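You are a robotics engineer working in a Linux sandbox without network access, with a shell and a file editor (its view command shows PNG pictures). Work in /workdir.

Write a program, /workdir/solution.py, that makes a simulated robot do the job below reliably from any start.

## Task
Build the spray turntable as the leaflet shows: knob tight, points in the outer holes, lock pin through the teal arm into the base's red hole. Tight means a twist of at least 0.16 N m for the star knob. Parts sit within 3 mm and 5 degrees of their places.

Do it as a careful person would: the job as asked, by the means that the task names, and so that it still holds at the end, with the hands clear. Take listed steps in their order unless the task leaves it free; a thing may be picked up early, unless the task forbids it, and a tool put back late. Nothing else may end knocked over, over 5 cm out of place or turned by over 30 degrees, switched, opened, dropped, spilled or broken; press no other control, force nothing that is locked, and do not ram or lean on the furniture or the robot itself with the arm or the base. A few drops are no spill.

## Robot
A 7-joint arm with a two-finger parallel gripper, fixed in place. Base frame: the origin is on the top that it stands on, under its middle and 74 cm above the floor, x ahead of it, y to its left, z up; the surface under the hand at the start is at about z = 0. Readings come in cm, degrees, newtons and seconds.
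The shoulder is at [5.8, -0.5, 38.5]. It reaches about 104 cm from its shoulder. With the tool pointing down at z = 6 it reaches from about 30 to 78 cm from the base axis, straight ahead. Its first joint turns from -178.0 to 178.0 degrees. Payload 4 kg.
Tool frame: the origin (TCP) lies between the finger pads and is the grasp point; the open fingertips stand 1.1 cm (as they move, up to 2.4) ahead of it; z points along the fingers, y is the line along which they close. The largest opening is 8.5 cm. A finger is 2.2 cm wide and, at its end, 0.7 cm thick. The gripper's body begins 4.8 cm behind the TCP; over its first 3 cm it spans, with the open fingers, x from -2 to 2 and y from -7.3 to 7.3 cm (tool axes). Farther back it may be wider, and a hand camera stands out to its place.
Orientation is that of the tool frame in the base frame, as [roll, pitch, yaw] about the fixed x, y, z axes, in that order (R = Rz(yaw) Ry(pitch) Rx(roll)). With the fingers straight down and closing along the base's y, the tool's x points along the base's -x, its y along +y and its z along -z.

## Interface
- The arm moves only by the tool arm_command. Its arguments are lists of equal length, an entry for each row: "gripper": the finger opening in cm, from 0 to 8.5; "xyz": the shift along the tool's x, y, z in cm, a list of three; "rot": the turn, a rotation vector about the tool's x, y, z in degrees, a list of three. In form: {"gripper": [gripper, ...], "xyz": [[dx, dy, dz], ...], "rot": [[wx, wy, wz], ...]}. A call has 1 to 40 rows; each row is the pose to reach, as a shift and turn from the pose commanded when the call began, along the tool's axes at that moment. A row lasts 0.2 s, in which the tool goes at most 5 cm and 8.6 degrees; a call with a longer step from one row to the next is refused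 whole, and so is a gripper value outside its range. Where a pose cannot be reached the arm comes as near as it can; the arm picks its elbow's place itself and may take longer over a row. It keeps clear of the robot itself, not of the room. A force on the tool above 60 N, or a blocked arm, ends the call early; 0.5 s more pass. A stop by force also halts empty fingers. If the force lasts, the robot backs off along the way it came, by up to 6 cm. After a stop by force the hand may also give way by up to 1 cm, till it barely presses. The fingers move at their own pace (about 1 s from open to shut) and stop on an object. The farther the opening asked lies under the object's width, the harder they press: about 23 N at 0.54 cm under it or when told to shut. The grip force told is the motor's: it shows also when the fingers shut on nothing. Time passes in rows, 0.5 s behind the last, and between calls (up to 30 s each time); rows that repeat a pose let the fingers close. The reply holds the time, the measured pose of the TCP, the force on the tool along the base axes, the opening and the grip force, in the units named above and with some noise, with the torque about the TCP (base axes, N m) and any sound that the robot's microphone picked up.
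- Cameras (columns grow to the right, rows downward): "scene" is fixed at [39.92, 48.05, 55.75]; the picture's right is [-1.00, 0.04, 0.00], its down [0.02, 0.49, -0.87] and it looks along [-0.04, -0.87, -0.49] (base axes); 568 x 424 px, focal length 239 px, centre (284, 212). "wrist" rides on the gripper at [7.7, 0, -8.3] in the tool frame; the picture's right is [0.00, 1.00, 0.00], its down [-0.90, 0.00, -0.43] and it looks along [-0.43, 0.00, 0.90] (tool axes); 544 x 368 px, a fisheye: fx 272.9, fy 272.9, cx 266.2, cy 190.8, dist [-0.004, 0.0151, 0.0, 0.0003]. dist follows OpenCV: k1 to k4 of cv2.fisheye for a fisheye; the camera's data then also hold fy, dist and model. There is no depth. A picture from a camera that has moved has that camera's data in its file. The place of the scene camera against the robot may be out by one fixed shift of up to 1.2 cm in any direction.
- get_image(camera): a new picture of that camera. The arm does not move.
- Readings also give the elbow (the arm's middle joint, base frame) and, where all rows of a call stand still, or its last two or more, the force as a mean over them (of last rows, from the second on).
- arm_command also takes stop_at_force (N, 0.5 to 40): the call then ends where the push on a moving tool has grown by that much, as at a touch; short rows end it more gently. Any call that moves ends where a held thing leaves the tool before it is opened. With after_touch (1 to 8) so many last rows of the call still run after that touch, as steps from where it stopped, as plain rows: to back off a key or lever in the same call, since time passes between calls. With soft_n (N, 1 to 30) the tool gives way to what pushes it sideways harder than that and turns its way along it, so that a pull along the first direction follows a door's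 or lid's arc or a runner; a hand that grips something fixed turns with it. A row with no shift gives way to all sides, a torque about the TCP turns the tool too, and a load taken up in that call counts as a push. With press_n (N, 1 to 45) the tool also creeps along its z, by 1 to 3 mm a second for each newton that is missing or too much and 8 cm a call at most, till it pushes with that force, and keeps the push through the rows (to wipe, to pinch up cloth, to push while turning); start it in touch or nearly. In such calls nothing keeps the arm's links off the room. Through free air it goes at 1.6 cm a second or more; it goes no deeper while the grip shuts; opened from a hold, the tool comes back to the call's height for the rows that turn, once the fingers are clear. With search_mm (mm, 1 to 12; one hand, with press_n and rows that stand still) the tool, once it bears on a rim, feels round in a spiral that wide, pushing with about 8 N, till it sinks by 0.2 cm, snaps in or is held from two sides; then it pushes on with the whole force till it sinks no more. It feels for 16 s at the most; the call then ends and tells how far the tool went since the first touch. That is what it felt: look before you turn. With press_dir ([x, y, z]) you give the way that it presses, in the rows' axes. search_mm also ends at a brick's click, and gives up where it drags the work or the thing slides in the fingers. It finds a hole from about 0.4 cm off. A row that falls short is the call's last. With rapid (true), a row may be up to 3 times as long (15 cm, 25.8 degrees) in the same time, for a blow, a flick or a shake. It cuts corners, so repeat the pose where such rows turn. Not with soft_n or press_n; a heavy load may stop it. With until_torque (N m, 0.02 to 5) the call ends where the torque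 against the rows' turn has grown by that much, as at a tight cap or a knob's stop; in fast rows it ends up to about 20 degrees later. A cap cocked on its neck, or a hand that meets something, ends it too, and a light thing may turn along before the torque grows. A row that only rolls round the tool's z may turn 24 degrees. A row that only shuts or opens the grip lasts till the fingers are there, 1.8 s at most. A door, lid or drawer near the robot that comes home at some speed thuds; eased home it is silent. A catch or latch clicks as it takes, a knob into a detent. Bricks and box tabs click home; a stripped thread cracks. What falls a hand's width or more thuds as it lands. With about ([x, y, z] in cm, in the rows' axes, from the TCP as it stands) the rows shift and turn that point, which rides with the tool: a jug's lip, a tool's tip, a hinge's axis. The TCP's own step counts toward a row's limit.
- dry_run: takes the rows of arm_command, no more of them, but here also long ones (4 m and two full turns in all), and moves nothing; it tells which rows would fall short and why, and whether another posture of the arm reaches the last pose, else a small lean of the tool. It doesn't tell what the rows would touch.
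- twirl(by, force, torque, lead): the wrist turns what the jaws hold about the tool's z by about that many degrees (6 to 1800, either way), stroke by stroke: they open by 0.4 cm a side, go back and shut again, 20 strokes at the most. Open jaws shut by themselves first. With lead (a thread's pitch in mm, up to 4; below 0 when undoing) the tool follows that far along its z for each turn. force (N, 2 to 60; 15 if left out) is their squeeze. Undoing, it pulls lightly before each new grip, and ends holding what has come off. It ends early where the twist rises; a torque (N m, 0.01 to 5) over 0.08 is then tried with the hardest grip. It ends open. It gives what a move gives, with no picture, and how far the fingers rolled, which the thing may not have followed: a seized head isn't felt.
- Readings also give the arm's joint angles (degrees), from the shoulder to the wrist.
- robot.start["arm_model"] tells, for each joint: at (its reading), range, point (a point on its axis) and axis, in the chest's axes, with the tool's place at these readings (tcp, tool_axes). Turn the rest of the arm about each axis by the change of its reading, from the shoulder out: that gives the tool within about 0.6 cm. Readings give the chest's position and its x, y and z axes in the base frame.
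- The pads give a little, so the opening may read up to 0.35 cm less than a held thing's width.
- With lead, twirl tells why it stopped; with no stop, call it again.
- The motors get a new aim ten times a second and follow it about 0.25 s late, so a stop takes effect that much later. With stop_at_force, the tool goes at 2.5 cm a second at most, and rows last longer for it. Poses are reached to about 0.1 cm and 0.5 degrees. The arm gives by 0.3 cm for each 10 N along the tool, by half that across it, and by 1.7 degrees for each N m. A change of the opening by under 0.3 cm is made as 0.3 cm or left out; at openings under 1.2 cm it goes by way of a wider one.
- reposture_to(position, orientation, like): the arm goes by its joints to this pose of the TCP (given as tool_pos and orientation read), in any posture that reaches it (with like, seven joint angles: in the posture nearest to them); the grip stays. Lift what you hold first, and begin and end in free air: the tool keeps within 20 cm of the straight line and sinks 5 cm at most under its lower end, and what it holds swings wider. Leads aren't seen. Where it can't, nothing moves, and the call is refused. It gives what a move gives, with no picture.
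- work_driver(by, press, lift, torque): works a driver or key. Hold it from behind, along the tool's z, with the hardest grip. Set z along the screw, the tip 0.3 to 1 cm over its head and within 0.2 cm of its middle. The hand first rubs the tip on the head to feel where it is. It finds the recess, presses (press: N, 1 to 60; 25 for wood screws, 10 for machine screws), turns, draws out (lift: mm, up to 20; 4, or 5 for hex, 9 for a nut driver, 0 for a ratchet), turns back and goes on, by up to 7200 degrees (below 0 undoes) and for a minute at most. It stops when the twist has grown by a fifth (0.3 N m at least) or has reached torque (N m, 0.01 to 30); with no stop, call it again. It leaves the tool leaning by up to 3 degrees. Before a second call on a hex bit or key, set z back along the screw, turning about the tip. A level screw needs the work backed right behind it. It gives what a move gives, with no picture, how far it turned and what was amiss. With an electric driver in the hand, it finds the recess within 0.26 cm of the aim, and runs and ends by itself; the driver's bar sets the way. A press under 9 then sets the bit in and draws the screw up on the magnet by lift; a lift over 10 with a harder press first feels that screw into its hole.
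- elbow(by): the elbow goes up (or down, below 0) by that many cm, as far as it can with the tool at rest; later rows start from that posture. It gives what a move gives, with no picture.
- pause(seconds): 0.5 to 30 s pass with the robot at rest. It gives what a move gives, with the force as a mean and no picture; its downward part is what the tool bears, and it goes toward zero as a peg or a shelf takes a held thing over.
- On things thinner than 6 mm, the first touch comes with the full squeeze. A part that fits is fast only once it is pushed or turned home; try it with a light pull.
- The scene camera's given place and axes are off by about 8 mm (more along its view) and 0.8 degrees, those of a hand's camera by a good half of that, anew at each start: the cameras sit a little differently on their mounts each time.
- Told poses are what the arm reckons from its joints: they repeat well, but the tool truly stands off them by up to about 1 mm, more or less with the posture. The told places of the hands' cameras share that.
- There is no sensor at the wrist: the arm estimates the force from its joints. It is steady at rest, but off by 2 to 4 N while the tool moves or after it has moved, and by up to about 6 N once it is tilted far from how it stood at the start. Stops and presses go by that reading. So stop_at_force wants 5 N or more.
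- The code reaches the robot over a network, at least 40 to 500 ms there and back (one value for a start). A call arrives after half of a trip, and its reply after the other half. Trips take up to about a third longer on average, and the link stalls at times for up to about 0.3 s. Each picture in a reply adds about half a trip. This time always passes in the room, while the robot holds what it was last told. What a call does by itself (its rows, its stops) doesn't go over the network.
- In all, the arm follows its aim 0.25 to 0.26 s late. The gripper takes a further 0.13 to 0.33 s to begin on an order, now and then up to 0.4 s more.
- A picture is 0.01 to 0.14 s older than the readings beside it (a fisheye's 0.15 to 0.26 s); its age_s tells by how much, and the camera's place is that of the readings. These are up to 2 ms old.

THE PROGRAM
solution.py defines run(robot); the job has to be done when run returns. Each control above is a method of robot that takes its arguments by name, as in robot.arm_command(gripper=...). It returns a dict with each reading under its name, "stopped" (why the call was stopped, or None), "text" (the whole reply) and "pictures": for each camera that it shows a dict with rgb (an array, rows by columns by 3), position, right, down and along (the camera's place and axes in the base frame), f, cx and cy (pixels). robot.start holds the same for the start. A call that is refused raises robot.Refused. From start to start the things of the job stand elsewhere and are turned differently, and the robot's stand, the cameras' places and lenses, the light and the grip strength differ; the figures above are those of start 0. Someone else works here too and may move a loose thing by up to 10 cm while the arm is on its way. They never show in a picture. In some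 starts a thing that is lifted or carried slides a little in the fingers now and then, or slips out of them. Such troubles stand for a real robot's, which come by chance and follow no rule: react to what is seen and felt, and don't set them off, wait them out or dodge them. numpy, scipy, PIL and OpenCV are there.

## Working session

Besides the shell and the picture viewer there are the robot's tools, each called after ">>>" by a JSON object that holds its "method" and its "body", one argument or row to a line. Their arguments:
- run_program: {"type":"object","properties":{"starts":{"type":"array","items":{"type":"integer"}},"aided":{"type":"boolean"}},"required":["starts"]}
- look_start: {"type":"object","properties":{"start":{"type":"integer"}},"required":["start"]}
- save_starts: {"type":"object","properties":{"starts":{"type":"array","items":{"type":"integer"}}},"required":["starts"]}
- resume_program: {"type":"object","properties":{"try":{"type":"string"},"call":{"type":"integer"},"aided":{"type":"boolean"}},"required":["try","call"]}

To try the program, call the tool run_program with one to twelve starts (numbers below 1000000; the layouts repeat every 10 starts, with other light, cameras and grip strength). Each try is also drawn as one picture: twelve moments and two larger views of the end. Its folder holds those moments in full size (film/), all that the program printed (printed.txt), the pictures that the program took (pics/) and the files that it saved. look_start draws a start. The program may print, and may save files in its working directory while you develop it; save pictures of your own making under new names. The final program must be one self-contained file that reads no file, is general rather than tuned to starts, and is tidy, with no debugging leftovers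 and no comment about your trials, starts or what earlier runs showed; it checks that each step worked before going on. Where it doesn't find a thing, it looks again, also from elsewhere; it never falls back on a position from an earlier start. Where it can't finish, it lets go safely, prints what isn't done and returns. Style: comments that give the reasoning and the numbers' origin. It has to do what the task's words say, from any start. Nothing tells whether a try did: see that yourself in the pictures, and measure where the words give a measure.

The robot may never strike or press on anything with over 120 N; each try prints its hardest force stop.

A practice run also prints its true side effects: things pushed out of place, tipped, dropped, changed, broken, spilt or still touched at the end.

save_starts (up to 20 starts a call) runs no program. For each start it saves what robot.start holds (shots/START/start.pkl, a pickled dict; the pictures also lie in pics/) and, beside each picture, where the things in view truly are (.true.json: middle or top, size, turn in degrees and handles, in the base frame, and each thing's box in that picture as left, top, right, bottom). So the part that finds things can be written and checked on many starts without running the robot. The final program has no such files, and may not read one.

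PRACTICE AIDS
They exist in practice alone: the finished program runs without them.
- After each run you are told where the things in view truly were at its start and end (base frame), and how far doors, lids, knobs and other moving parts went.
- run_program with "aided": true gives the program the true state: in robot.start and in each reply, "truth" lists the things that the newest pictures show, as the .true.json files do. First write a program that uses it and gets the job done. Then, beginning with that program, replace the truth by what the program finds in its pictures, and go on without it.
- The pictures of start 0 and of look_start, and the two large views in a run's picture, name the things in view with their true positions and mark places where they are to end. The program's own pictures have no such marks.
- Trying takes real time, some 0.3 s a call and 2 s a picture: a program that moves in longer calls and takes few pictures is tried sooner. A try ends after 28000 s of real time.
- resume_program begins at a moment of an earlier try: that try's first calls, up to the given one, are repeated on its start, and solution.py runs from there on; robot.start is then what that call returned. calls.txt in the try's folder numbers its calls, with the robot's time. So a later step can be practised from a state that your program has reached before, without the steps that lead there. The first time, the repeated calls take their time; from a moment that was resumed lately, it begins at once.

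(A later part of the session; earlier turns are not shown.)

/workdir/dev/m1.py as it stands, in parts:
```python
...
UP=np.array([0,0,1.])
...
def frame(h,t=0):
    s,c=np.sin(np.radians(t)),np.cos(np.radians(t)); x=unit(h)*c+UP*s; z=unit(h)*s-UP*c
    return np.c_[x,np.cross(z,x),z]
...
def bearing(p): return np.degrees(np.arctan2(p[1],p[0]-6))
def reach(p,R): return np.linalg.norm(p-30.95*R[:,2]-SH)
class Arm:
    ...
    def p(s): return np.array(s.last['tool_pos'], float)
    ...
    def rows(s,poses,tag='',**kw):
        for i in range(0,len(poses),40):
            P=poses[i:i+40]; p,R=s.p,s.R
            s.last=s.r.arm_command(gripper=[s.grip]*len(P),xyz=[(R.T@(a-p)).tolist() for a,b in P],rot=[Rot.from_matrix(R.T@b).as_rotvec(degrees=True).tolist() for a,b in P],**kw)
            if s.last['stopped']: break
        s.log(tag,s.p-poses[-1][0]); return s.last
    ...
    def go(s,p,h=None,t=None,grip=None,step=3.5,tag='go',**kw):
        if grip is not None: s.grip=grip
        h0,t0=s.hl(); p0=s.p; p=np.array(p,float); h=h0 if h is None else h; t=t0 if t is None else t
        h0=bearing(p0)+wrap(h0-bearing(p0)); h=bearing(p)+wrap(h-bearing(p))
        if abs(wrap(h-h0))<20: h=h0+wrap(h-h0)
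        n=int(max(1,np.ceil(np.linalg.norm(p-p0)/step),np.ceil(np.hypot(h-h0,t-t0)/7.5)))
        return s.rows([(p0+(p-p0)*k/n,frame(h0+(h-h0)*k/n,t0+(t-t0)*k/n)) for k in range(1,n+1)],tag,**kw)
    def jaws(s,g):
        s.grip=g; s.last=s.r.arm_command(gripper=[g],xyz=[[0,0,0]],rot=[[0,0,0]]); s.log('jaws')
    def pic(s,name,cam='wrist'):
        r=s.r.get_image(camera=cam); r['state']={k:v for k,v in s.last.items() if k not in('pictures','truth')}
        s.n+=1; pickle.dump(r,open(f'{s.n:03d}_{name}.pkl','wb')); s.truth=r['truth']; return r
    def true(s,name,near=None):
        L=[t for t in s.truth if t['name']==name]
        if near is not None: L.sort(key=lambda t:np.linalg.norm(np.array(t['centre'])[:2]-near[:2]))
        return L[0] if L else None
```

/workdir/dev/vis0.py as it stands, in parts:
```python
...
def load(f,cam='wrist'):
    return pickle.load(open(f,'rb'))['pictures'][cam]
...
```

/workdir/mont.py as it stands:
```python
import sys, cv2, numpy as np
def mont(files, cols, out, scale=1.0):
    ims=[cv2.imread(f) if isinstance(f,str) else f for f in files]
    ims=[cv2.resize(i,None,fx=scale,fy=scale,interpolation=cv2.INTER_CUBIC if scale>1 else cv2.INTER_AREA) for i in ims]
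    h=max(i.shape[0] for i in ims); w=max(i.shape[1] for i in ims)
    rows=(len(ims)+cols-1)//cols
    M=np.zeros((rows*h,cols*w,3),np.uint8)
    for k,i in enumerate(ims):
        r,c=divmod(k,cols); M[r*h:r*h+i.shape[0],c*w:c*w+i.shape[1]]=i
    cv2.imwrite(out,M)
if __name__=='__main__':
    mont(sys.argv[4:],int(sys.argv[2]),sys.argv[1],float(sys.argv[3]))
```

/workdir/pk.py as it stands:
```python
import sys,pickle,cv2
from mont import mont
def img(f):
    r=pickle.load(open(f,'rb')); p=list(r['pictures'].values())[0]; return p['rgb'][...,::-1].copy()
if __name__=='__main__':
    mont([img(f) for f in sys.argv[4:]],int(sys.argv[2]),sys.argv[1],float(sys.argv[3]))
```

View /workdir/v/a.png

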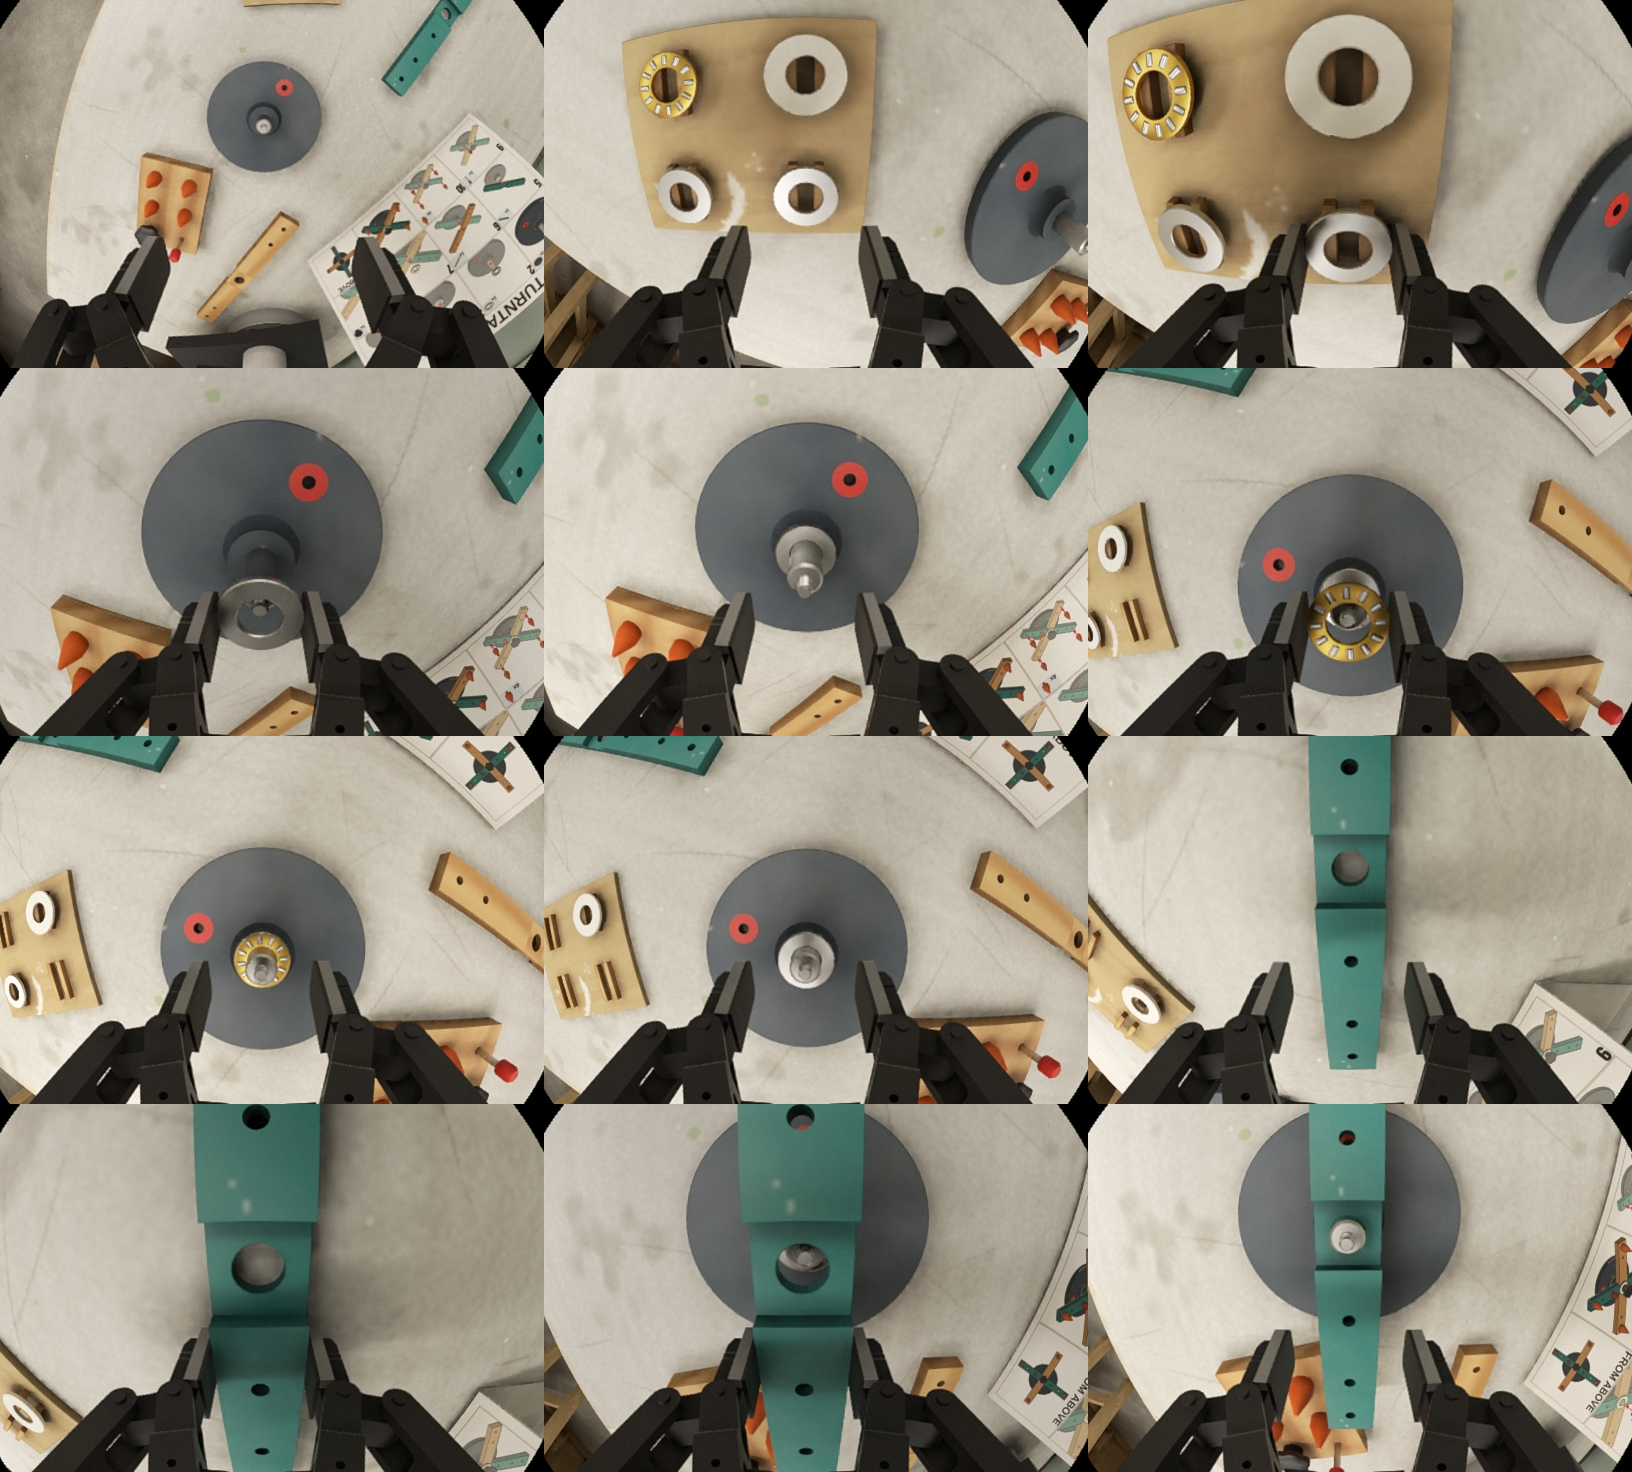

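View /workdir/v/b.png

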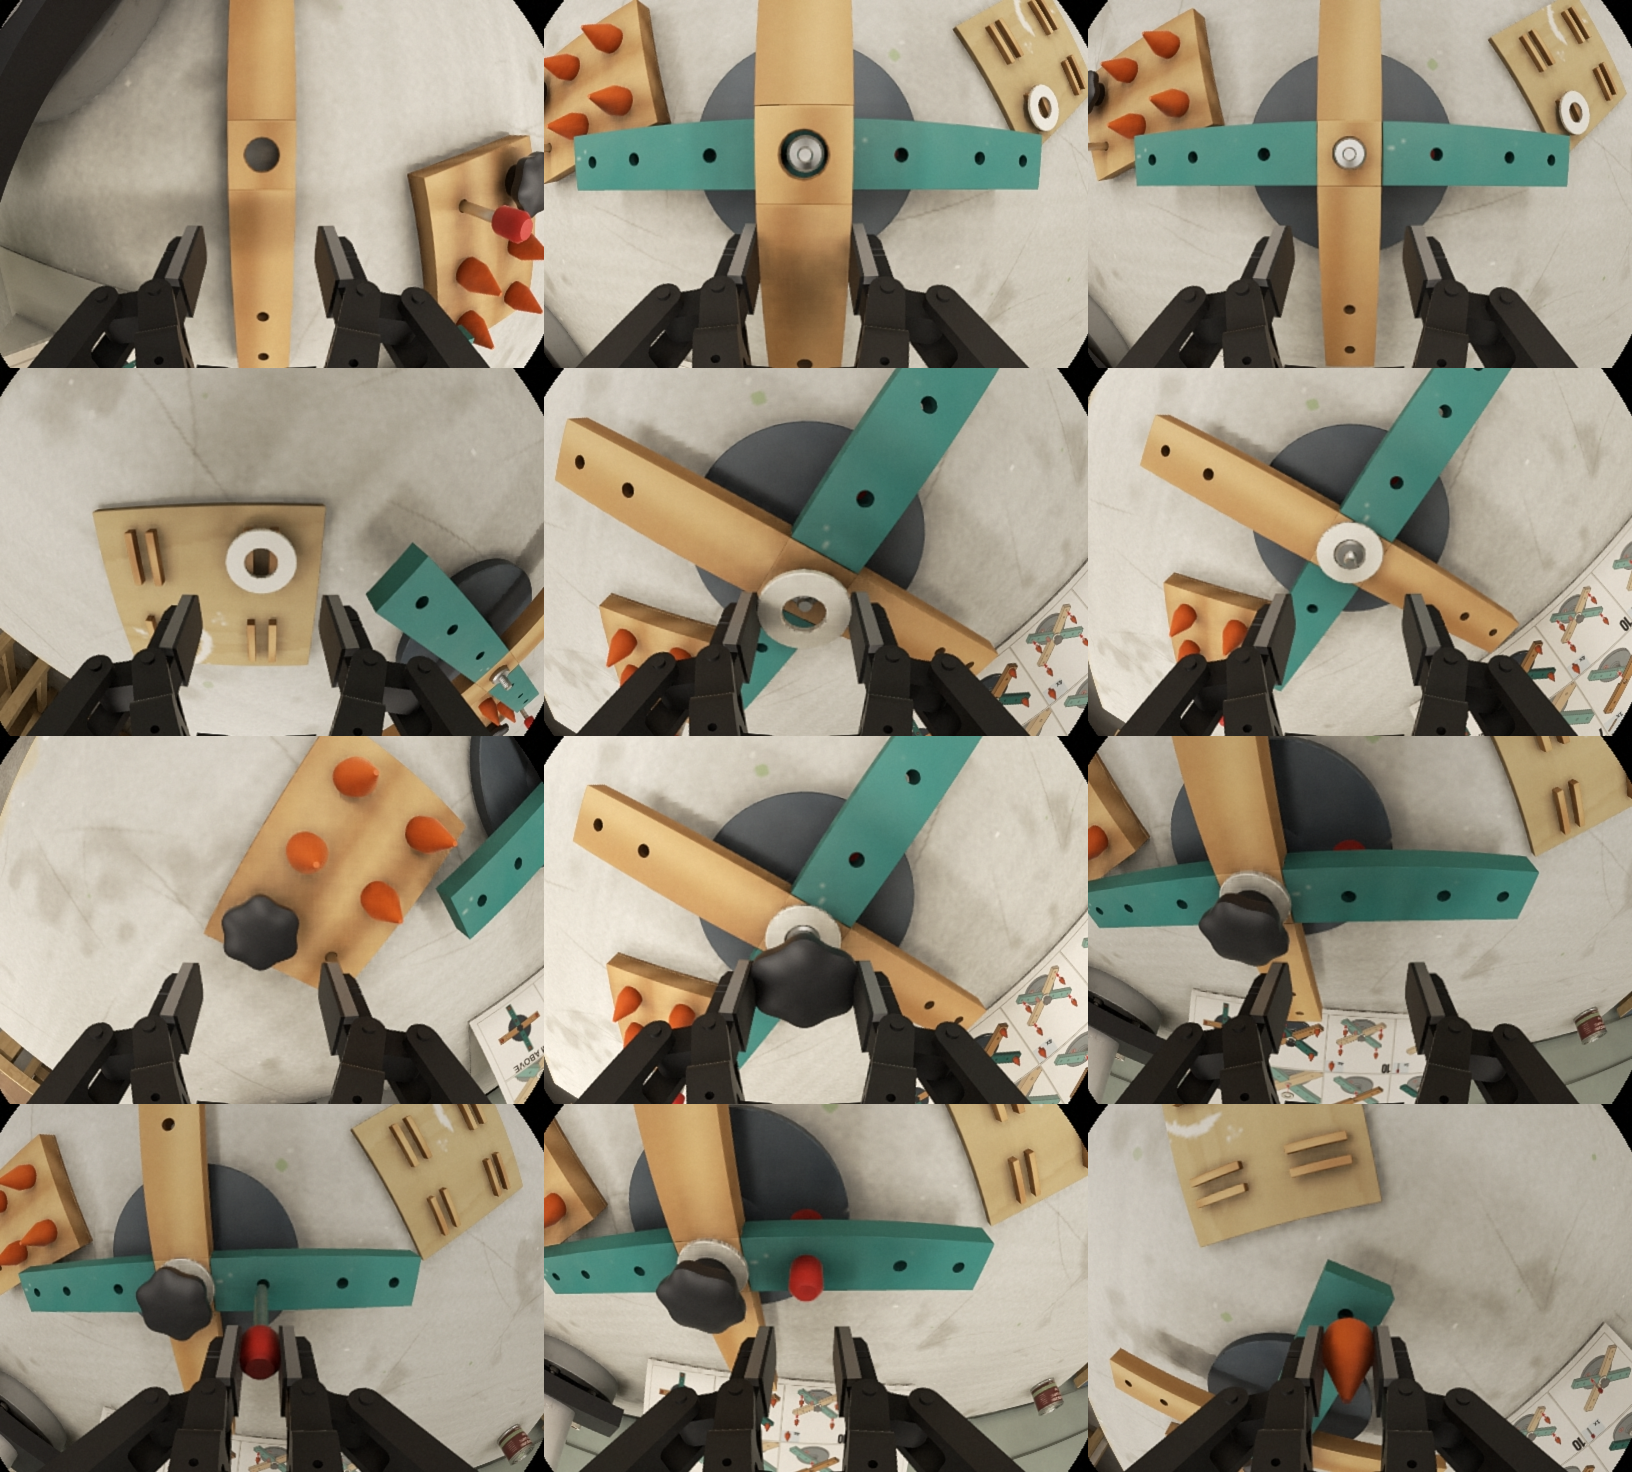

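```bash
cd /workdir && python3 - <<'E'
import pickle,json,numpy as np
np.set_printoptions(precision=1,suppress=True,linewidth=200)
for s in range(10):
    r=pickle.load(open(f'shots/{s}/start.pkl','rb'))
    print(s,r['tool_pos'],r['orientation'],r['joint angles'],r['chest position'])
    T={}
    for c in ('scene','wrist'):
        t=json.load(open(f'shots/{s}/pics/000_{c}.true.json'))
        t=t['things'] if isinstance(t,dict) else t
        for o in t: T[(o['name'],tuple(o['centre']))]=o
    print('   ',[(k[0].split()[-1] if 'cross' not in k[0] else k[0][:3],k[1][:2],o['yaw']) for k,o in T.items() if k[0] in('turntable base','lower cross arm','upper cross arm','leaflet','point block','bearing board')])
print(r['arm_model'])
print({k:v for k,v in r['pictures']['scene'].items() if k!='rgb'})
print({k:v for k,v in r['pictures']['wrist'].items() if k!='rgb'})
E
cat > dev/e7.py <<'E'
def run(robot):
    a=Arm(robot); T=a.T; t0=time.time(); a.log=lambda *x:None
    pickle.dump(robot.start,open('000_start.pkl','wb'))
    B=np.array(T['turntable base'][0]['centre']); B[2]=0; pb=bearing(B)
    R=a.R; a.rows([(a.p+UP*(max(36,a.p[2])-a.p[2])*k/4,R) for k in range(1,5)])
    def eul(h,t): return Rot.from_matrix(frame(h,t)).as_euler('xyz',degrees=True).tolist()
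    a.last=robot.reposture_to(position=(B+UP*35).tolist(),orientation=eul(pb,10),like=[pb,25,0,90,0,65,0])
    print('home',a.last['time_s'],a.last['joint angles'])
    def still(): a.rows([(a.p,a.R)]*2)
    for dh,g in ((0,8.5),(60,5.5),(-60,2.4)):
        a.go(B+UP*35,pb+dh,10,grip=g); a.jaws(g); a.pic('survey'); print(a.last['joint angles'])
    for t in a.truth: T.setdefault(t['name'],[t])
    a.grip=5.2
    L=[('race',T['bearing race'][0]),('nylon',T['nylon washer'][0]),('knob',T['star knob'][0]),('point',min(T['painting point'],key=lambda t:t['centre'][2]))]
    for n,o in L:
        G=np.array(o['centre']); h=bearing(G); G[2]=11.5 if n in('knob','point') else 8.5
        t=next(t for t in (0,5,-5,10,-10,15,-15,20,25,30,35) if 27<reach(G,frame(h,t))<70 and reach(G+UP*8,frame(h,t))<71)
        a.go([*a.p[:2],max(18,a.p[2])]); a.go([*G[:2],18],h,t); a.go(G,h,t); still(); a.pic(n)
    a.go([*a.p[:2],18]); a.go(B+UP*18,pb,0); still(); a.pic('base'); a.pic('scene','scene')
    print('real',time.time()-t0,'sim',a.last['time_s'])
E
cat dev/m1.py dev/e7.py > solution.py
```

```text
0 [44.98, -30.46, 36.97] [180.0, 0.0, -180.0] [-24.8, 27.5, 21.5, 78.5, -10.1, 75.8, -133.4] [-0.01, -0.02, 38.49]
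    [('base', (51.9, -11.7), -46.0), ('low', (63.8, -45.0), 131.0), ('upp', (22.6, 0.9), 132.0), ('leaflet', (26.7, -35.9), 123.0)]
1 [0.3, 46.04, 31.6] [179.9, 0.0, -180.0] [92.4, 25.8, -6.5, 90.6, 3.2, 63.7, 80.3] [-0.0, -0.01, 38.49]
    [('base', (35.0, 30.0), 147.0), ('low', (67.6, 27.1), 171.0), ('upp', (5.0, 26.5), -180.0), ('block', (4.1, 37.2), 173.0)]
2 [38.33, 35.34, 34.19] [180.0, 0.0, 180.0] [42.3, 26.4, -7.8, 84.5, 3.7, 69.3, 129.4] [0.01, 0.0, 38.5]
    [('base', (28.6, 41.0), 13.0), ('low', (29.7, 9.6), 88.0), ('upp', (24.4, 75.2), 92.0), ('board', (47.0, 11.9), 56.0), ('leaflet', (5.0, 44.3), 94.0), ('block', (38.8, 62.9), 105.0)]
3 [36.38, -22.69, 31.15] [180.0, 0.0, 180.0] [-21.2, 15.9, 19.8, 107.3, -6.3, 57.8, -136.3] [0.01, -0.01, 38.48]
    [('base', (45.5, -12.0), -147.0), ('low', (59.6, -39.7), 139.0), ('upp', (22.0, 5.1), 117.0), ('leaflet', (28.2, -32.3), 140.0)]
4 [54.11, 5.4, 27.34] [-180.0, 0.1, -180.0] [-27.1, 44.8, -59.9, 89.2, 40.5, 69.8, 140.0] [-0.0, -0.01, 38.47]
    [('base', (44.1, 15.0), -131.0), ('low', (15.6, -7.5), -127.0), ('upp', (58.2, 45.0), 33.0), ('board', (40.2, -8.6), 48.0), ('block', (66.7, 31.3), 66.0)]
5 [48.23, 24.03, 30.22] [179.9, 0.0, -179.9] [12.7, 31.9, -26.7, 86.8, 15.1, 64.9, 137.7] [-0.01, -0.0, 38.48]
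    [('base', (45.0, -4.8), -75.0), ('low', (71.1, -28.0), -47.0), ('upp', (23.3, 17.5), 122.0), ('block', (42.8, 28.9), 170.0)]
6 [54.32, -2.08, 29.39] [-179.9, 0.0, -179.9] [25.8, 34.4, 45.9, 90.0, -26.1, 66.8, -154.3] [0.0, 0.0, 38.48]
    [('base', (50.8, -7.0), 28.0), ('low', (67.2, -34.3), 145.0), ('upp', (27.6, 15.2), 136.0), ('block', (43.9, 19.1), 110.0), ('board', (76.2, -13.5), 131.0), ('leaflet', (30.3, -32.0), 130.0)]
7 [54.38, 0.53, 26.43] [180.0, 0.1, 179.9] [-32.0, 44.6, -57.7, 90.0, 39.8, 67.9, 146.2] [-0.01, 0.01, 38.47]
    [('base', (46.9, -2.6), 84.0), ('low', (64.8, -28.1), 122.0), ('upp', (19.1, 18.0), 132.0), ('board', (75.3, -12.0), 172.0), ('block', (36.8, 21.5), 154.0), ('leaflet', (26.6, -22.8), 121.0)]
8 [34.2, 33.72, 35.75] [180.0, 0.0, 180.0] [44.9, 20.6, -7.0, 90.4, 2.6, 69.1, 127.6] [0.01, 0.01, 38.48]
    [('base', (44.7, -2.4), -41.0), ('low', (65.7, -30.9), 139.0), ('upp', (20.8, 15.2), 141.0), ('block', (44.7, 25.3), 126.0)]
9 [53.49, 2.32, 26.36] [-180.0, 0.1, 179.9] [-31.6, 45.1, -60.5, 91.8, 41.6, 68.2, 142.0] [-0.0, 0.0, 38.47]
    [('base', (44.3, -18.0), 53.0), ('low', (56.8, -46.5), 127.0), ('upp', (23.0, 1.2), 140.0), ('block', (36.6, 12.3), 109.0), ('board', (69.9, -25.1), 171.0)]
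{'at': [-31.56, 45.09, -60.51, 91.78, 41.6, 68.19, 142.0], 'range': [[-175.0, 175.0], [-126.0, 126.0], [-175.0, 175.0], [2.0, 145.0], [-175.0, 175.0], [-117.0, 117.0], [-175.0, 175.0]], 'point': [[6.0, 0.0, -12.83], [5.72, -0.46, 0.0], [18.08, -8.8, 14.86], [30.61, -16.12, 30.1], [45.71, -3.75, 22.77], [53.46, 2.31, 18.85], [53.47, 2.34, 2.1]], 'axis': [[0.0, 0.0, 1.0], [0.5233, 0.8521, 0.0], [-0.6035, 0.3707, -0.7059], [-0.266, 0.7411, 0.6165], [-0.7325, -0.5711, 0.3705], [-0.6149, 0.7886, -0.0003], [-0.0011, -0.0005, 1.0]], 'slides': [False, False, False, False, False, False, False], 'tcp': [53.48, 2.34, -12.1], 'tool_axes': [[-1.0, 0.0008, -0.0011], [0.0008, 1.0, 0.0005], [0.0011, 0.0005, -1.0]]}
{'position': array([ 40.2, -49.3,  70.7]), 'right': array([ 1. , -0.3,  0. ]), 'down': array([-0.3, -0.9, -0.3]), 'along': array([ 0.1,  0.3, -0.9]), 'f': 203.7, 'cx': 284.0, 'cy': 212.0, 'age_s': 0.063}
{'position': array([45.8,  2.3, 34.6]), 'right': array([0., 1., 0.]), 'down': array([ 0.9, -0. ,  0.4]), 'along': array([ 0.4,  0. , -0.9]), 'f': 272.9, 'cx': 266.2, 'cy': 190.8, 'fy': 272.9, 'dist': array([-0.,  0.,  0.,  0.]), 'model': 'fisheye', 'age_s': 0.201}
```

```bash
cd /workdir && python3 - <<'E'
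s=open('dev/e7.py').read()
s=s.replace("a.pic('survey'); print(a.last['joint angles'])","a.pic('survey'); print(a.last['joint angles']); [T.setdefault(t['name'],[]).append(t) for t in a.truth]").replace("    for t in a.truth: T.setdefault(t['name'],[t])\n","")
open('dev/e7.py','w').write(s)
E
cat dev/m1.py dev/e7.py > solution.py
```

```text
(no output)
```

>>> {"method": "run_program", "body": {
  "starts": [20,21,22,23,24,25,26,27,28,29],
  "aided": true
}}

```text
start 20: the program ran to its end; ended at 60 s after 36 calls; force stops 0; side effects: none; picture: runs/009_start20/film.png
truly, at the start (base frame, cm): turntable base middle [51.9, -11.7, 4.1], turned -46.0 degrees; bearing race middle [80.2, -18.6, 1.8], turned 170.0 degrees; roller cage middle [78.9, -25.7, 1.9], turned 170.0 degrees; bearing race middle [72.3, -17.1, 1.8], turned 170.0 degrees; lower cross arm middle [63.8, -45.0, 0.9], turned 131.0 degrees; upper cross arm middle [22.6, 0.9, 0.9], turned 132.0 degrees; nylon washer middle [71.0, -24.2, 1.8], turned 170.0 degrees; lock pin middle [35.2, 8.0, 4.4], turned 150.0 degrees; painting point middle [47.8, 7.6, 3.7], turned 150.0 degrees; painting point middle [44.8, 2.4, 3.7], turned 150.0 degrees; painting point middle [43.0, 10.4, 3.7], turned 150.0 degrees; painting point middle [40.0, 5.2, 3.7], turned 150.0 degrees; star knob middle [38.2, 13.1, 3.8], turned 150.0 degrees; point block middle [41.5, 7.8, 1.2], turned 150.0 degrees; bearing board middle [75.6, -21.4, 0.8], turned 170.0 degrees
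truly, at the end (base frame, cm): turntable base middle [51.9, -11.7, 4.1], turned -46.0 degrees; bearing race middle [80.2, -18.6, 1.8], turned 170.0 degrees; roller cage middle [78.9, -25.7, 1.9], turned 170.0 degrees; bearing race middle [72.3, -17.1, 1.8], turned 170.0 degrees; lower cross arm middle [63.8, -45.0, 0.9], turned 131.0 degrees; upper cross arm middle [22.6, 0.9, 0.9], turned 132.0 degrees; nylon washer middle [71.0, -24.2, 1.8], turned 170.0 degrees; lock pin middle [35.2, 8.0, 4.4], turned 150.0 degrees; painting point middle [47.8, 7.6, 3.7], turned 150.0 degrees; painting point middle [44.8, 2.4, 3.7], turned 150.0 degrees; painting point middle [43.0, 10.4, 3.7], turned 150.0 degrees; painting point middle [40.0, 5.2, 3.7], turned 150.0 degrees; star knob middle [38.2, 13.1, 3.8], turned 150.0 degrees; point block middle [41.5, 7.8, 1.2], turned 150.0 degrees; bearing board middle [75.6, -21.4, 0.8], turned 170.0 degrees; leaflet middle [26.7, -35.9, 13.3], turned 123.0 degrees
home 9.5 [-11.7, 18.3, 3.5, 96.1, -1.2, 55.5, 1.4]
[-12.0, 18.5, 3.5, 95.6, -1.7, 56.0, 1.4]
[-28.2, 22.8, -11.1, 89.9, -5.3, 63.4, 66.1]
[4.2, 22.2, 18.4, 90.9, 1.9, 62.9, -62.2]
real 60.02585792541504 sim 59.1

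start 21: the program ran to its end; ended at 56 s after 36 calls; force stops 0; side effects: none; picture: runs/009_start21/film.png
truly, at the start (base frame, cm): turntable base middle [35.0, 30.0, 4.1], turned 147.0 degrees; bearing race middle [66.2, 47.7, 1.8], turned -169.0 degrees; roller cage middle [67.6, 40.6, 1.9], turned -169.0 degrees; bearing race middle [58.4, 46.2, 1.8], turned -169.0 degrees; lower cross arm middle [67.6, 27.1, 0.9], turned 171.0 degrees; upper cross arm middle [5.0, 26.5, 0.9], turned -180.0 degrees; nylon washer middle [59.7, 39.1, 1.8], turned -169.0 degrees; lock pin middle [-1.8, 34.8, 4.4], turned 173.0 degrees; painting point middle [17.6, 42.9, 2.8], turned 73.0 degrees; painting point middle [9.2, 33.6, 3.7], turned 173.0 degrees; painting point middle [4.4, 40.1, 3.7], turned 173.0 degrees; painting point middle [3.7, 34.2, 3.7], turned 173.0 degrees; star knob middle [-1.1, 40.8, 3.8], turned 173.0 degrees; leaflet middle [41.4, 2.3, 13.3], turned 172.0 degrees
truly, at the end (base frame, cm): turntable base middle [35.0, 30.0, 4.1], turned 147.0 degrees; bearing race middle [66.2, 47.7, 1.8], turned -169.0 degrees; roller cage middle [67.6, 40.6, 1.9], turned -169.0 degrees; bearing race middle [58.4, 46.2, 1.8], turned -169.0 degrees; lower cross arm middle [67.6, 27.1, 0.9], turned 171.0 degrees; upper cross arm middle [5.0, 26.5, 0.9], turned -180.0 degrees; nylon washer middle [59.7, 39.1, 1.8], turned -169.0 degrees; lock pin middle [-1.8, 34.8, 4.4], turned 173.0 degrees; painting point middle [17.6, 42.9, 2.8], turned 73.0 degrees; painting point middle [9.2, 33.6, 3.7], turned 173.0 degrees; painting point middle [4.4, 40.1, 3.7], turned 173.0 degrees; painting point middle [3.7, 34.2, 3.7], turned 173.0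 degrees; star knob middle [-1.1, 40.8, 3.8], turned 173.0 degrees; leaflet middle [41.4, 2.3, 13.3], turned 172.0 degrees; bearing board middle [63.0, 43.4, 0.8], turned -169.0 degrees; point block middle [4.1, 37.2, 1.2], turned 173.0 degrees
home 10.1 [32.5, 12.3, -16.4, 105.1, 5.0, 53.3, -4.6]
[32.1, 12.3, -16.3, 105.1, 4.5, 53.0, -4.5]
[18.7, 17.1, -26.0, 99.8, -1.8, 60.0, 63.5]
[49.2, 15.3, -4.3, 100.5, 11.9, 60.8, -72.8]
real 62.21211838722229 sim 55.4

start 22: the program ran to its end; ended at 56 s after 36 calls; force stops 0; side effects: none; picture: runs/009_start22/film.png
truly, at the start (base frame, cm): turntable base middle [28.6, 41.0, 4.1], turned 13.0 degrees; bearing race middle [47.7, 6.6, 1.8], turned 56.0 degrees; roller cage middle [41.7, 10.6, 1.9], turned 56.0 degrees; bearing race middle [52.2, 13.3, 1.8], turned 56.0 degrees; lower cross arm middle [29.7, 9.6, 0.9], turned 88.0 degrees; upper cross arm middle [24.4, 75.2, 0.9], turned 92.0 degrees; nylon washer middle [46.2, 17.3, 1.8], turned 56.0 degrees; lock pin middle [34.5, 67.4, 4.4], turned 105.0 degrees; painting point middle [43.2, 58.4, 3.7], turned 105.0 degrees; painting point middle [37.4, 56.8, 3.7], turned 105.0 degrees; painting point middle [41.7, 63.7, 3.7], turned 105.0 degrees; painting point middle [35.9, 62.1, 3.7], turned 105.0 degrees; star knob middle [40.3, 69.0, 3.8], turned 105.0 degrees; bearing board middle [47.0, 11.9, 0.8], turned 56.0 degrees
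truly, at the end (base frame, cm): turntable base middle [28.6, 41.0, 4.1], turned 13.0 degrees; bearing race middle [47.7, 6.6, 1.8], turned 56.0 degrees; roller cage middle [41.7, 10.6, 1.9], turned 56.0 degrees; bearing race middle [52.2, 13.3, 1.8], turned 56.0 degrees; lower cross arm middle [29.7, 9.6, 0.9], turned 88.0 degrees; upper cross arm middle [24.4, 75.2, 0.9], turned 92.0 degrees; nylon washer middle [46.2, 17.3, 1.8], turned 56.0 degrees; lock pin middle [34.5, 67.4, 4.4], turned 105.0 degrees; painting point middle [43.2, 58.4, 3.7], turned 105.0 degrees; painting point middle [37.4, 56.8, 3.7], turned 105.0 degrees; painting point middle [41.7, 63.7, 3.7], turned 105.0 degrees; painting point middle [35.9, 62.1, 3.7], turned 105.0 degrees; star knob middle [40.3, 69.0, 3.8], turned 105.0 degrees; leaflet middle [5.0, 44.3, 13.3], turned 94.0 degrees; point block middle [38.8, 62.9, 1.2], turned 105.0 degrees; bearing board middle [47.0, 11.9, 0.8], turned 56.0 degrees
home 10.0 [56.5, 18.0, -5.7, 96.8, 2.1, 55.3, -1.5]
[56.7, 17.9, -5.7, 96.6, 2.2, 55.5, -2.2]
[40.2, 23.1, -21.4, 90.9, -0.4, 62.4, 61.8]
[73.1, 21.4, 9.0, 91.5, 6.1, 63.0, -65.9]
real 56.62398672103882 sim 55.2

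start 23: the program ran to its end; ended at 48 s after 36 calls; force stops 0; side effects: none; picture: runs/009_start23/film.png
truly, at the start (base frame, cm): turntable base middle [45.5, -12.0, 4.1], turned -147.0 degrees; bearing race middle [80.0, -33.8, 1.8], turned 142.0 degrees; roller cage middle [75.5, -39.4, 1.9], turned 142.0 degrees; bearing race middle [73.7, -28.8, 1.8], turned 142.0 degrees; lower cross arm middle [59.6, -39.7, 0.9], turned 139.0 degrees; upper cross arm middle [22.0, 5.1, 0.9], turned 117.0 degrees; nylon washer middle [69.2, -34.5, 1.8], turned 142.0 degrees; lock pin middle [34.1, 26.2, 4.4], turned 112.0 degrees; painting point middle [43.8, 18.2, 3.7], turned 112.0 degrees; painting point middle [38.2, 16.0, 3.7], turned 112.0 degrees; painting point middle [41.7, 23.3, 3.7], turned 112.0 degrees; painting point middle [36.2, 21.1, 3.7], turned 112.0 degrees; star knob middle [39.7, 28.4, 3.8], turned 112.0 degrees; point block middle [39.0, 22.2, 1.2], turned 112.0 degrees
truly, at the end (base frame, cm): turntable base middle [45.5, -12.0, 4.1], turned -147.0 degrees; bearing race middle [80.0, -33.8, 1.8], turned 142.0 degrees; roller cage middle [75.5, -39.4, 1.9], turned 142.0 degrees; bearing race middle [73.7, -28.8, 1.8], turned 142.0 degrees; lower cross arm middle [59.6, -39.7, 0.9], turned 139.0 degrees; upper cross arm middle [22.0, 5.1, 0.9], turned 117.0 degrees; nylon washer middle [69.2, -34.5, 1.8], turned 142.0 degrees; lock pin middle [34.1, 26.2, 4.4], turned 112.0 degrees; painting point middle [43.8, 18.2, 3.7], turned 112.0 degrees; painting point middle [38.2, 16.0, 3.7], turned 112.0 degrees; painting point middle [41.7, 23.3, 3.7], turned 112.0 degrees; painting point middle [36.2, 21.1, 3.7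], turned 112.0 degrees; star knob middle [39.7, 28.4, 3.8], turned 112.0 degrees; leaflet middle [28.2, -32.3, 13.3], turned 140.0 degrees; point block middle [39.0, 22.2, 1.2], turned 112.0 degrees; bearing board middle [74.6, -34.1, 0.8], turned 142.0 degrees
home 9.5 [-24.5, 11.1, -8.8, 106.2, 2.2, 52.8, -2.0]
[-24.5, 11.2, -8.8, 106.0, 2.3, 52.9, -2.0]
[-40.9, 16.0, -21.8, 100.8, -3.4, 59.8, 64.7]
[-9.9, 14.6, 0.5, 101.1, 10.4, 60.6, -71.2]
real 60.508216857910156 sim 48.0

start 24: the program ran to its end; ended at 48 s after 36 calls; force stops 0; side effects: none; picture: runs/009_start24/film.png
truly, at the start (base frame, cm): turntable base middle [44.1, 15.0, 4.1], turned -131.0 degrees; bearing race middle [40.2, -13.9, 1.8], turned 48.0 degrees; roller cage middle [34.8, -9.2, 1.9], turned 48.0 degrees; bearing race middle [45.5, -8.0, 1.8], turned 48.0 degrees; lower cross arm middle [15.6, -7.5, 0.9], turned -127.0 degrees; upper cross arm middle [58.2, 45.0, 0.9], turned 33.0 degrees; nylon washer middle [40.1, -3.2, 1.8], turned 48.0 degrees; lock pin middle [66.2, 37.5, 4.4], turned 66.0 degrees; painting point middle [67.3, 25.0, 3.7], turned 66.0 degrees; painting point middle [61.8, 27.4, 3.7], turned 66.0 degrees; painting point middle [69.5, 30.1, 3.7], turned 66.0 degrees; painting point middle [64.0, 32.5, 3.7], turned 66.0 degrees; star knob middle [71.7, 35.1, 3.8], turned 66.0 degrees; leaflet middle [30.9, 51.4, 13.3], turned 66.0 degrees; point block middle [66.7, 31.3, 1.2], turned 66.0 degrees
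truly, at the end (base frame, cm): turntable base middle [44.1, 15.0, 4.1], turned -131.0 degrees; bearing race middle [40.2, -13.9, 1.8], turned 48.0 degrees; roller cage middle [34.8, -9.2, 1.9], turned 48.0 degrees; bearing race middle [45.5, -8.0, 1.8], turned 48.0 degrees; lower cross arm middle [15.6, -7.5, 0.9], turned -127.0 degrees; upper cross arm middle [58.2, 45.0, 0.9], turned 33.0 degrees; nylon washer middle [40.1, -3.2, 1.8], turned 48.0 degrees; lock pin middle [66.2, 37.5, 4.4], turned 66.0 degrees; painting point middle [67.3, 25.0, 3.7], turned 66.0 degrees; painting point middle [61.8, 27.4, 3.7], turned 66.0 degrees; painting point middle [69.5, 30.1, 3.7], turned 66.0 degrees; painting point middle [64.0, 32.5, 3.7], turned 66.0 degrees; star knob middle [71.7, 35.1, 3.8], turned 66.0 degrees; bearing board middle [40.2, -8.6, 0.8], turned 48.0 degrees; point block middle [66.7, 31.3, 1.2], turned 66.0 degrees; leaflet middle [30.9, 51.4, 13.3], turned 66.0 degrees
home 8.9 [12.8, 10.8, -10.2, 106.5, 2.8, 52.9, -2.6]
[12.9, 11.0, -10.2, 106.5, 2.8, 52.8, -2.7]
[-2.1, 15.6, -20.5, 101.3, -4.6, 59.8, 66.1]
[27.9, 14.3, -0.8, 101.7, 11.2, 60.7, -72.4]
real 58.276028633117676 sim 47.7

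start 25: the program ran to its end; ended at 54 s after 36 calls; force stops 0; side effects: none; picture: runs/009_start25/film.png
truly, at the start (base frame, cm): turntable base middle [45.0, -4.8, 4.1], turned -75.0 degrees; bearing race middle [84.2, -14.8, 1.8], turned 138.0 degrees; roller cage middle [79.4, -20.1, 1.9], turned 138.0 degrees; bearing race middle [78.3, -9.4, 1.8], turned 138.0 degrees; lower cross arm middle [71.1, -28.0, 0.9], turned -47.0 degrees; upper cross arm middle [23.3, 17.5, 0.9], turned 122.0 degrees; nylon washer middle [73.5, -14.8, 1.8], turned 138.0 degrees; lock pin middle [36.8, 26.9, 4.4], turned 170.0 degrees; painting point middle [48.7, 31.0, 3.7], turned 170.0 degrees; painting point middle [47.7, 25.1, 3.7], turned 170.0 degrees; painting point middle [24.6, 38.9, 2.8], turned 155.0 degrees; painting point middle [42.3, 26.0, 3.7], turned 170.0 degrees; star knob middle [37.9, 32.8, 3.8], turned 170.0 degrees; point block middle [42.8, 28.9, 1.2], turned 170.0 degrees
truly, at the end (base frame, cm): turntable base middle [45.0, -4.8, 4.1], turned -75.0 degrees; bearing race middle [84.2, -14.8, 1.8], turned 138.0 degrees; roller cage middle [79.4, -20.1, 1.9], turned 138.0 degrees; bearing race middle [78.3, -9.4, 1.8], turned 138.0 degrees; lower cross arm middle [71.1, -28.0, 0.9], turned -47.0 degrees; upper cross arm middle [23.3, 17.5, 0.9], turned 122.0 degrees; nylon washer middle [73.5, -14.8, 1.8], turned 138.0 degrees; lock pin middle [36.8, 26.9, 4.4], turned 170.0 degrees; painting point middle [48.7, 31.0, 3.7], turned 170.0 degrees; painting point middle [47.7, 25.1, 3.7], turned 170.0 degrees; painting point middle [24.6, 38.9, 2.8], turned 155.0 degrees; painting point middle [42.3, 26.0, 3.7],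 turned 170.0 degrees; star knob middle [37.9, 32.8, 3.8], turned 170.0 degrees; leaflet middle [28.4, -24.1, 13.3], turned 137.0 degrees; point block middle [42.8, 28.9, 1.2], turned 170.0 degrees; bearing board middle [78.8, -14.8, 0.8], turned 138.0 degrees
home 9.4 [-18.3, 9.0, -12.7, 108.9, 2.7, 52.6, -2.7]
[-18.4, 8.8, -12.7, 109.3, 2.6, 51.9, -2.5]
[-33.8, 13.8, -24.0, 103.9, -3.7, 59.1, 65.7]
[-4.7, 12.4, -5.7, 104.3, 12.1, 60.1, -73.8]
real 65.39136362075806 sim 53.5

start 26: the program ran to its end; ended at 60 s after 36 calls; force stops 0; side effects: none; picture: runs/009_start26/film.png
truly, at the start (base frame, cm): turntable base middle [50.8, -7.0, 4.1], turned 28.0 degrees; bearing race middle [81.5, -14.2, 1.8], turned 131.0 degrees; roller cage middle [76.0, -18.9, 1.9], turned 131.0 degrees; bearing race middle [76.3, -8.1, 1.8], turned 131.0 degrees; lower cross arm middle [67.2, -34.3, 0.9], turned 145.0 degrees; upper cross arm middle [27.6, 15.3, 0.9], turned 136.0 degrees; nylon washer middle [70.8, -12.8, 1.8], turned 131.0 degrees; lock pin middle [39.2, 23.3, 4.4], turned 110.0 degrees; painting point middle [48.6, 14.9, 3.7], turned 110.0 degrees; painting point middle [42.9, 12.9, 3.7], turned 110.0 degrees; painting point middle [46.7, 20.1, 3.7], turned 110.0 degrees; painting point middle [41.0, 18.1, 3.7], turned 110.0 degrees; star knob middle [44.8, 25.3, 3.8], turned 110.0 degrees; point block middle [43.9, 19.1, 1.2], turned 110.0 degrees
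truly, at the end (base frame, cm): turntable base middle [50.8, -7.0, 4.1], turned 28.0 degrees; bearing race middle [81.5, -14.2, 1.8], turned 131.0 degrees; roller cage middle [76.0, -18.9, 1.9], turned 131.0 degrees; bearing race middle [76.3, -8.1, 1.8], turned 131.0 degrees; lower cross arm middle [67.2, -34.3, 0.9], turned 145.0 degrees; upper cross arm middle [27.6, 15.3, 0.9], turned 136.0 degrees; nylon washer middle [70.8, -12.8, 1.8], turned 131.0 degrees; lock pin middle [39.2, 23.3, 4.4], turned 110.0 degrees; painting point middle [48.6, 14.9, 3.7], turned 110.0 degrees; painting point middle [42.9, 12.9, 3.7], turned 110.0 degrees; painting point middle [46.7, 20.1, 3.7], turned 110.0 degrees; painting point middle [41.0, 18.1, 3.7], turned 110.0 degrees; star knob middle [44.8, 25.3, 3.8], turned 110.0 degrees; bearing board middle [76.2, -13.5, 0.8], turned 131.0 degrees; point block middle [43.9, 19.1, 1.2], turned 110.0 degrees; leaflet middle [30.3, -32.0, 13.3], turned 130.0 degrees
home 9.1 [-4.5, 15.9, 5.9, 99.4, -2.1, 54.9, 2.2]
[-4.7, 15.7, 5.8, 99.8, -2.5, 54.3, 2.5]
[-20.5, 19.9, -7.4, 93.8, -7.2, 62.3, 68.2]
[11.0, 20.0, 19.2, 94.4, 2.5, 62.1, -63.2]
real 68.41028189659119 sim 59.0

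start 27: the program ran to its end; ended at 54 s after 36 calls; force stops 0; side effects: none; picture: runs/009_start27/film.png
truly, at the start (base frame, cm): turntable base middle [46.9, -2.6, 4.1], turned 84.0 degrees; bearing race middle [79.7, -9.0, 1.8], turned 172.0 degrees; roller cage middle [78.7, -16.1, 1.9], turned 172.0 degrees; bearing race middle [71.8, -7.9, 1.8], turned 172.0 degrees; lower cross arm middle [64.8, -28.1, 0.9], turned 122.0 degrees; upper cross arm middle [19.1, 18.0, 0.9], turned 132.0 degrees; nylon washer middle [70.8, -15.0, 1.8], turned 172.0 degrees; lock pin middle [30.6, 21.3, 4.4], turned 154.0 degrees; painting point middle [46.8, 31.3, 1.1], turned -86.0 degrees; painting point middle [40.4, 16.4, 3.7], turned 154.0 degrees; painting point middle [38.1, 24.2, 3.7], turned 154.0 degrees; painting point middle [35.5, 18.8, 3.7], turned 154.0 degrees; star knob middle [33.2, 26.6, 3.8], turned 154.0 degrees; point block middle [36.8, 21.5, 1.2], turned 154.0 degrees
truly, at the end (base frame, cm): turntable base middle [46.9, -2.6, 4.1], turned 84.0 degrees; bearing race middle [79.7, -9.0, 1.8], turned 172.0 degrees; roller cage middle [78.7, -16.1, 1.9], turned 172.0 degrees; bearing race middle [71.8, -7.9, 1.8], turned 172.0 degrees; lower cross arm middle [64.8, -28.1, 0.9], turned 122.0 degrees; upper cross arm middle [19.1, 18.0, 0.9], turned 132.0 degrees; nylon washer middle [70.8, -15.0, 1.8], turned 172.0 degrees; lock pin middle [30.6, 21.3, 4.4], turned 154.0 degrees; painting point middle [46.8, 31.3, 1.1], turned -86.0 degrees; painting point middle [40.4, 16.4, 3.7], turned 154.0 degrees; painting point middle [38.1, 24.2, 3.7], turned 154.0 degrees; painting point middle [35.5, 18.8, 3.7], turned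 154.0 degrees; star knob middle [33.2, 26.6, 3.8], turned 154.0 degrees; leaflet middle [26.6, -22.8, 13.3], turned 121.0 degrees; point block middle [36.8, 21.5, 1.2], turned 154.0 degrees; bearing board middle [75.3, -12.0, 0.8], turned 172.0 degrees
home 8.9 [-11.1, 10.9, -8.5, 106.4, 2.0, 53.0, -1.8]
[-11.1, 10.9, -8.5, 106.4, 2.0, 53.0, -1.8]
[-27.5, 15.5, -21.5, 101.5, -3.6, 59.4, 65.0]
[2.7, 14.3, -0.3, 101.8, 10.5, 60.3, -71.5]
real 64.49571919441223 sim 53.1

start 28: the program ran to its end; ended at 58 s after 36 calls; force stops 0; side effects: none; picture: runs/009_start28/film.png
truly, at the start (base frame, cm): turntable base middle [44.7, -2.4, 4.1], turned -41.0 degrees; bearing race middle [83.7, -19.6, 1.8], turned 159.0 degrees; roller cage middle [81.1, -26.3, 1.9], turned 159.0 degrees; bearing race middle [76.2, -16.7, 1.8], turned 159.0 degrees; lower cross arm middle [65.7, -31.0, 0.9], turned 139.0 degrees; upper cross arm middle [20.8, 15.2, 0.9], turned 141.0 degrees; nylon washer middle [73.6, -23.4, 1.8], turned 159.0 degrees; lock pin middle [39.0, 28.0, 4.4], turned 126.0 degrees; painting point middle [50.4, 22.6, 3.7], turned 126.0 degrees; painting point middle [45.5, 19.1, 3.7], turned 126.0 degrees; painting point middle [47.1, 27.0, 3.7], turned 126.0 degrees; painting point middle [42.3, 23.5, 3.7], turned 126.0 degrees; star knob middle [43.9, 31.5, 3.8], turned 126.0 degrees; point block middle [44.7, 25.3, 1.2], turned 126.0 degrees; leaflet middle [36.6, -30.2, 13.3], turned 148.0 degrees
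truly, at the end (base frame, cm): turntable base middle [44.7, -2.4, 4.1], turned -41.0 degrees; bearing race middle [83.7, -19.6, 1.8], turned 159.0 degrees; roller cage middle [81.1, -26.3, 1.9], turned 159.0 degrees; bearing race middle [76.2, -16.7, 1.8], turned 159.0 degrees; lower cross arm middle [65.7, -31.0, 0.9], turned 139.0 degrees; upper cross arm middle [20.8, 15.2, 0.9], turned 141.0 degrees; nylon washer middle [73.6, -23.4, 1.8], turned 159.0 degrees; lock pin middle [39.0, 28.0, 4.4], turned 126.0 degrees; painting point middle [50.4, 22.6, 3.7], turned 126.0 degrees; painting point middle [45.5, 19.1, 3.7], turned 126.0 degrees; painting point middle [47.1, 27.0, 3.7], turned 126.0 degrees; painting point middle [42.3, 23.5, 3.7], turned 126.0 degrees; star knob middle [43.9, 31.5, 3.8], turned 126.0 degrees; leaflet middle [36.6, -30.2, 13.3], turned 148.0 degrees; point block middle [44.7, 25.3, 1.2], turned 126.0 degrees; bearing board middle [78.6, -21.5, 0.8], turned 159.0 degrees
home 10.3 [-19.2, 8.5, -17.9, 109.7, 3.9, 52.1, -4.0]
[-19.4, 8.4, -17.8, 109.9, 3.8, 52.1, -3.7]
[-31.8, 13.4, -25.3, 104.5, -3.9, 59.2, 65.9]
[-3.2, 11.8, -8.0, 105.4, 12.4, 59.7, -74.2]
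real 65.95920252799988 sim 57.0

start 29: the program ran to its end; ended at 58 s after 36 calls; force stops 0; side effects: none; picture: runs/009_start29/film.png
truly, at the start (base frame, cm): turntable base middle [44.3, -18.0, 4.1], turned 53.0 degrees; bearing race middle [74.4, -22.2, 1.8], turned 171.0 degrees; roller cage middle [73.3, -29.3, 1.9], turned 171.0 degrees; bearing race middle [66.5, -21.0, 1.8], turned 171.0 degrees; lower cross arm middle [56.8, -46.5, 0.9], turned 127.0 degrees; upper cross arm middle [23.0, 1.2, 0.9], turned 140.0 degrees; nylon washer middle [65.4, -28.1, 1.8], turned 171.0 degrees; lock pin middle [32.0, 16.6, 4.4], turned 109.0 degrees; painting point middle [41.3, 8.1, 3.7], turned 109.0 degrees; painting point middle [35.6, 6.2, 3.7], turned 109.0 degrees; painting point middle [39.5, 13.3, 3.7], turned 109.0 degrees; painting point middle [33.8, 11.4, 3.7], turned 109.0 degrees; star knob middle [37.7, 18.5, 3.8], turned 109.0 degrees; leaflet middle [21.9, -37.6, 13.3], turned 136.0 degrees; bearing board middle [69.9, -25.1, 0.8], turned 171.0 degrees
truly, at the end (base frame, cm): turntable base middle [44.3, -18.0, 4.1], turned 53.0 degrees; bearing race middle [74.4, -22.2, 1.8], turned 171.0 degrees; roller cage middle [73.3, -29.3, 1.9], turned 171.0 degrees; bearing race middle [66.5, -21.0, 1.8], turned 171.0 degrees; lower cross arm middle [56.8, -46.5, 0.9], turned 127.0 degrees; upper cross arm middle [23.0, 1.2, 0.9], turned 140.0 degrees; nylon washer middle [65.4, -28.1, 1.8], turned 171.0 degrees; lock pin middle [32.0, 16.6, 4.4], turned 109.0 degrees; painting point middle [41.3, 8.1, 3.7], turned 109.0 degrees; painting point middle [35.6, 6.2, 3.7], turned 109.0 degrees; painting point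 middle [39.5, 13.3, 3.7], turned 109.0 degrees; painting point middle [33.8, 11.4, 3.7], turned 109.0 degrees; star knob middle [37.7, 18.5, 3.8], turned 109.0 degrees; leaflet middle [21.9, -37.6, 13.3], turned 136.0 degrees; bearing board middle [69.9, -25.1, 0.8], turned 171.0 degrees; point block middle [36.6, 12.3, 1.2], turned 109.0 degrees
home 9.3 [-33.5, 12.6, -9.9, 104.2, 2.9, 53.4, -2.6]
[-33.5, 12.6, -9.9, 104.2, 2.9, 53.4, -2.6]
[-47.6, 17.2, -20.4, 99.1, -3.4, 60.0, 64.3]
[-15.9, 15.8, 3.5, 99.7, 9.2, 60.8, -69.8]
real 68.79106330871582 sim 56.5
```

```bash
cd /workdir && ls runs/009_start21 | tr '\n' ' '; python3 pk.py v/a.png 3 0.95 runs/009_start2{1,3,4,7}/00{1,2,3}*.pkl; python3 pk.py v/b.png 3 0.95 runs/009_start2{1,5,7,8}/00{4,6,7}*.pkl
```

```text
000_start.pkl 001_survey.pkl 002_survey.pkl 003_survey.pkl 004_race.pkl 005_nylon.pkl 006_knob.pkl 007_point.pkl 008_base.pkl 009_scene.pkl calls.txt film film.png pics printed.txt solution.py 
```

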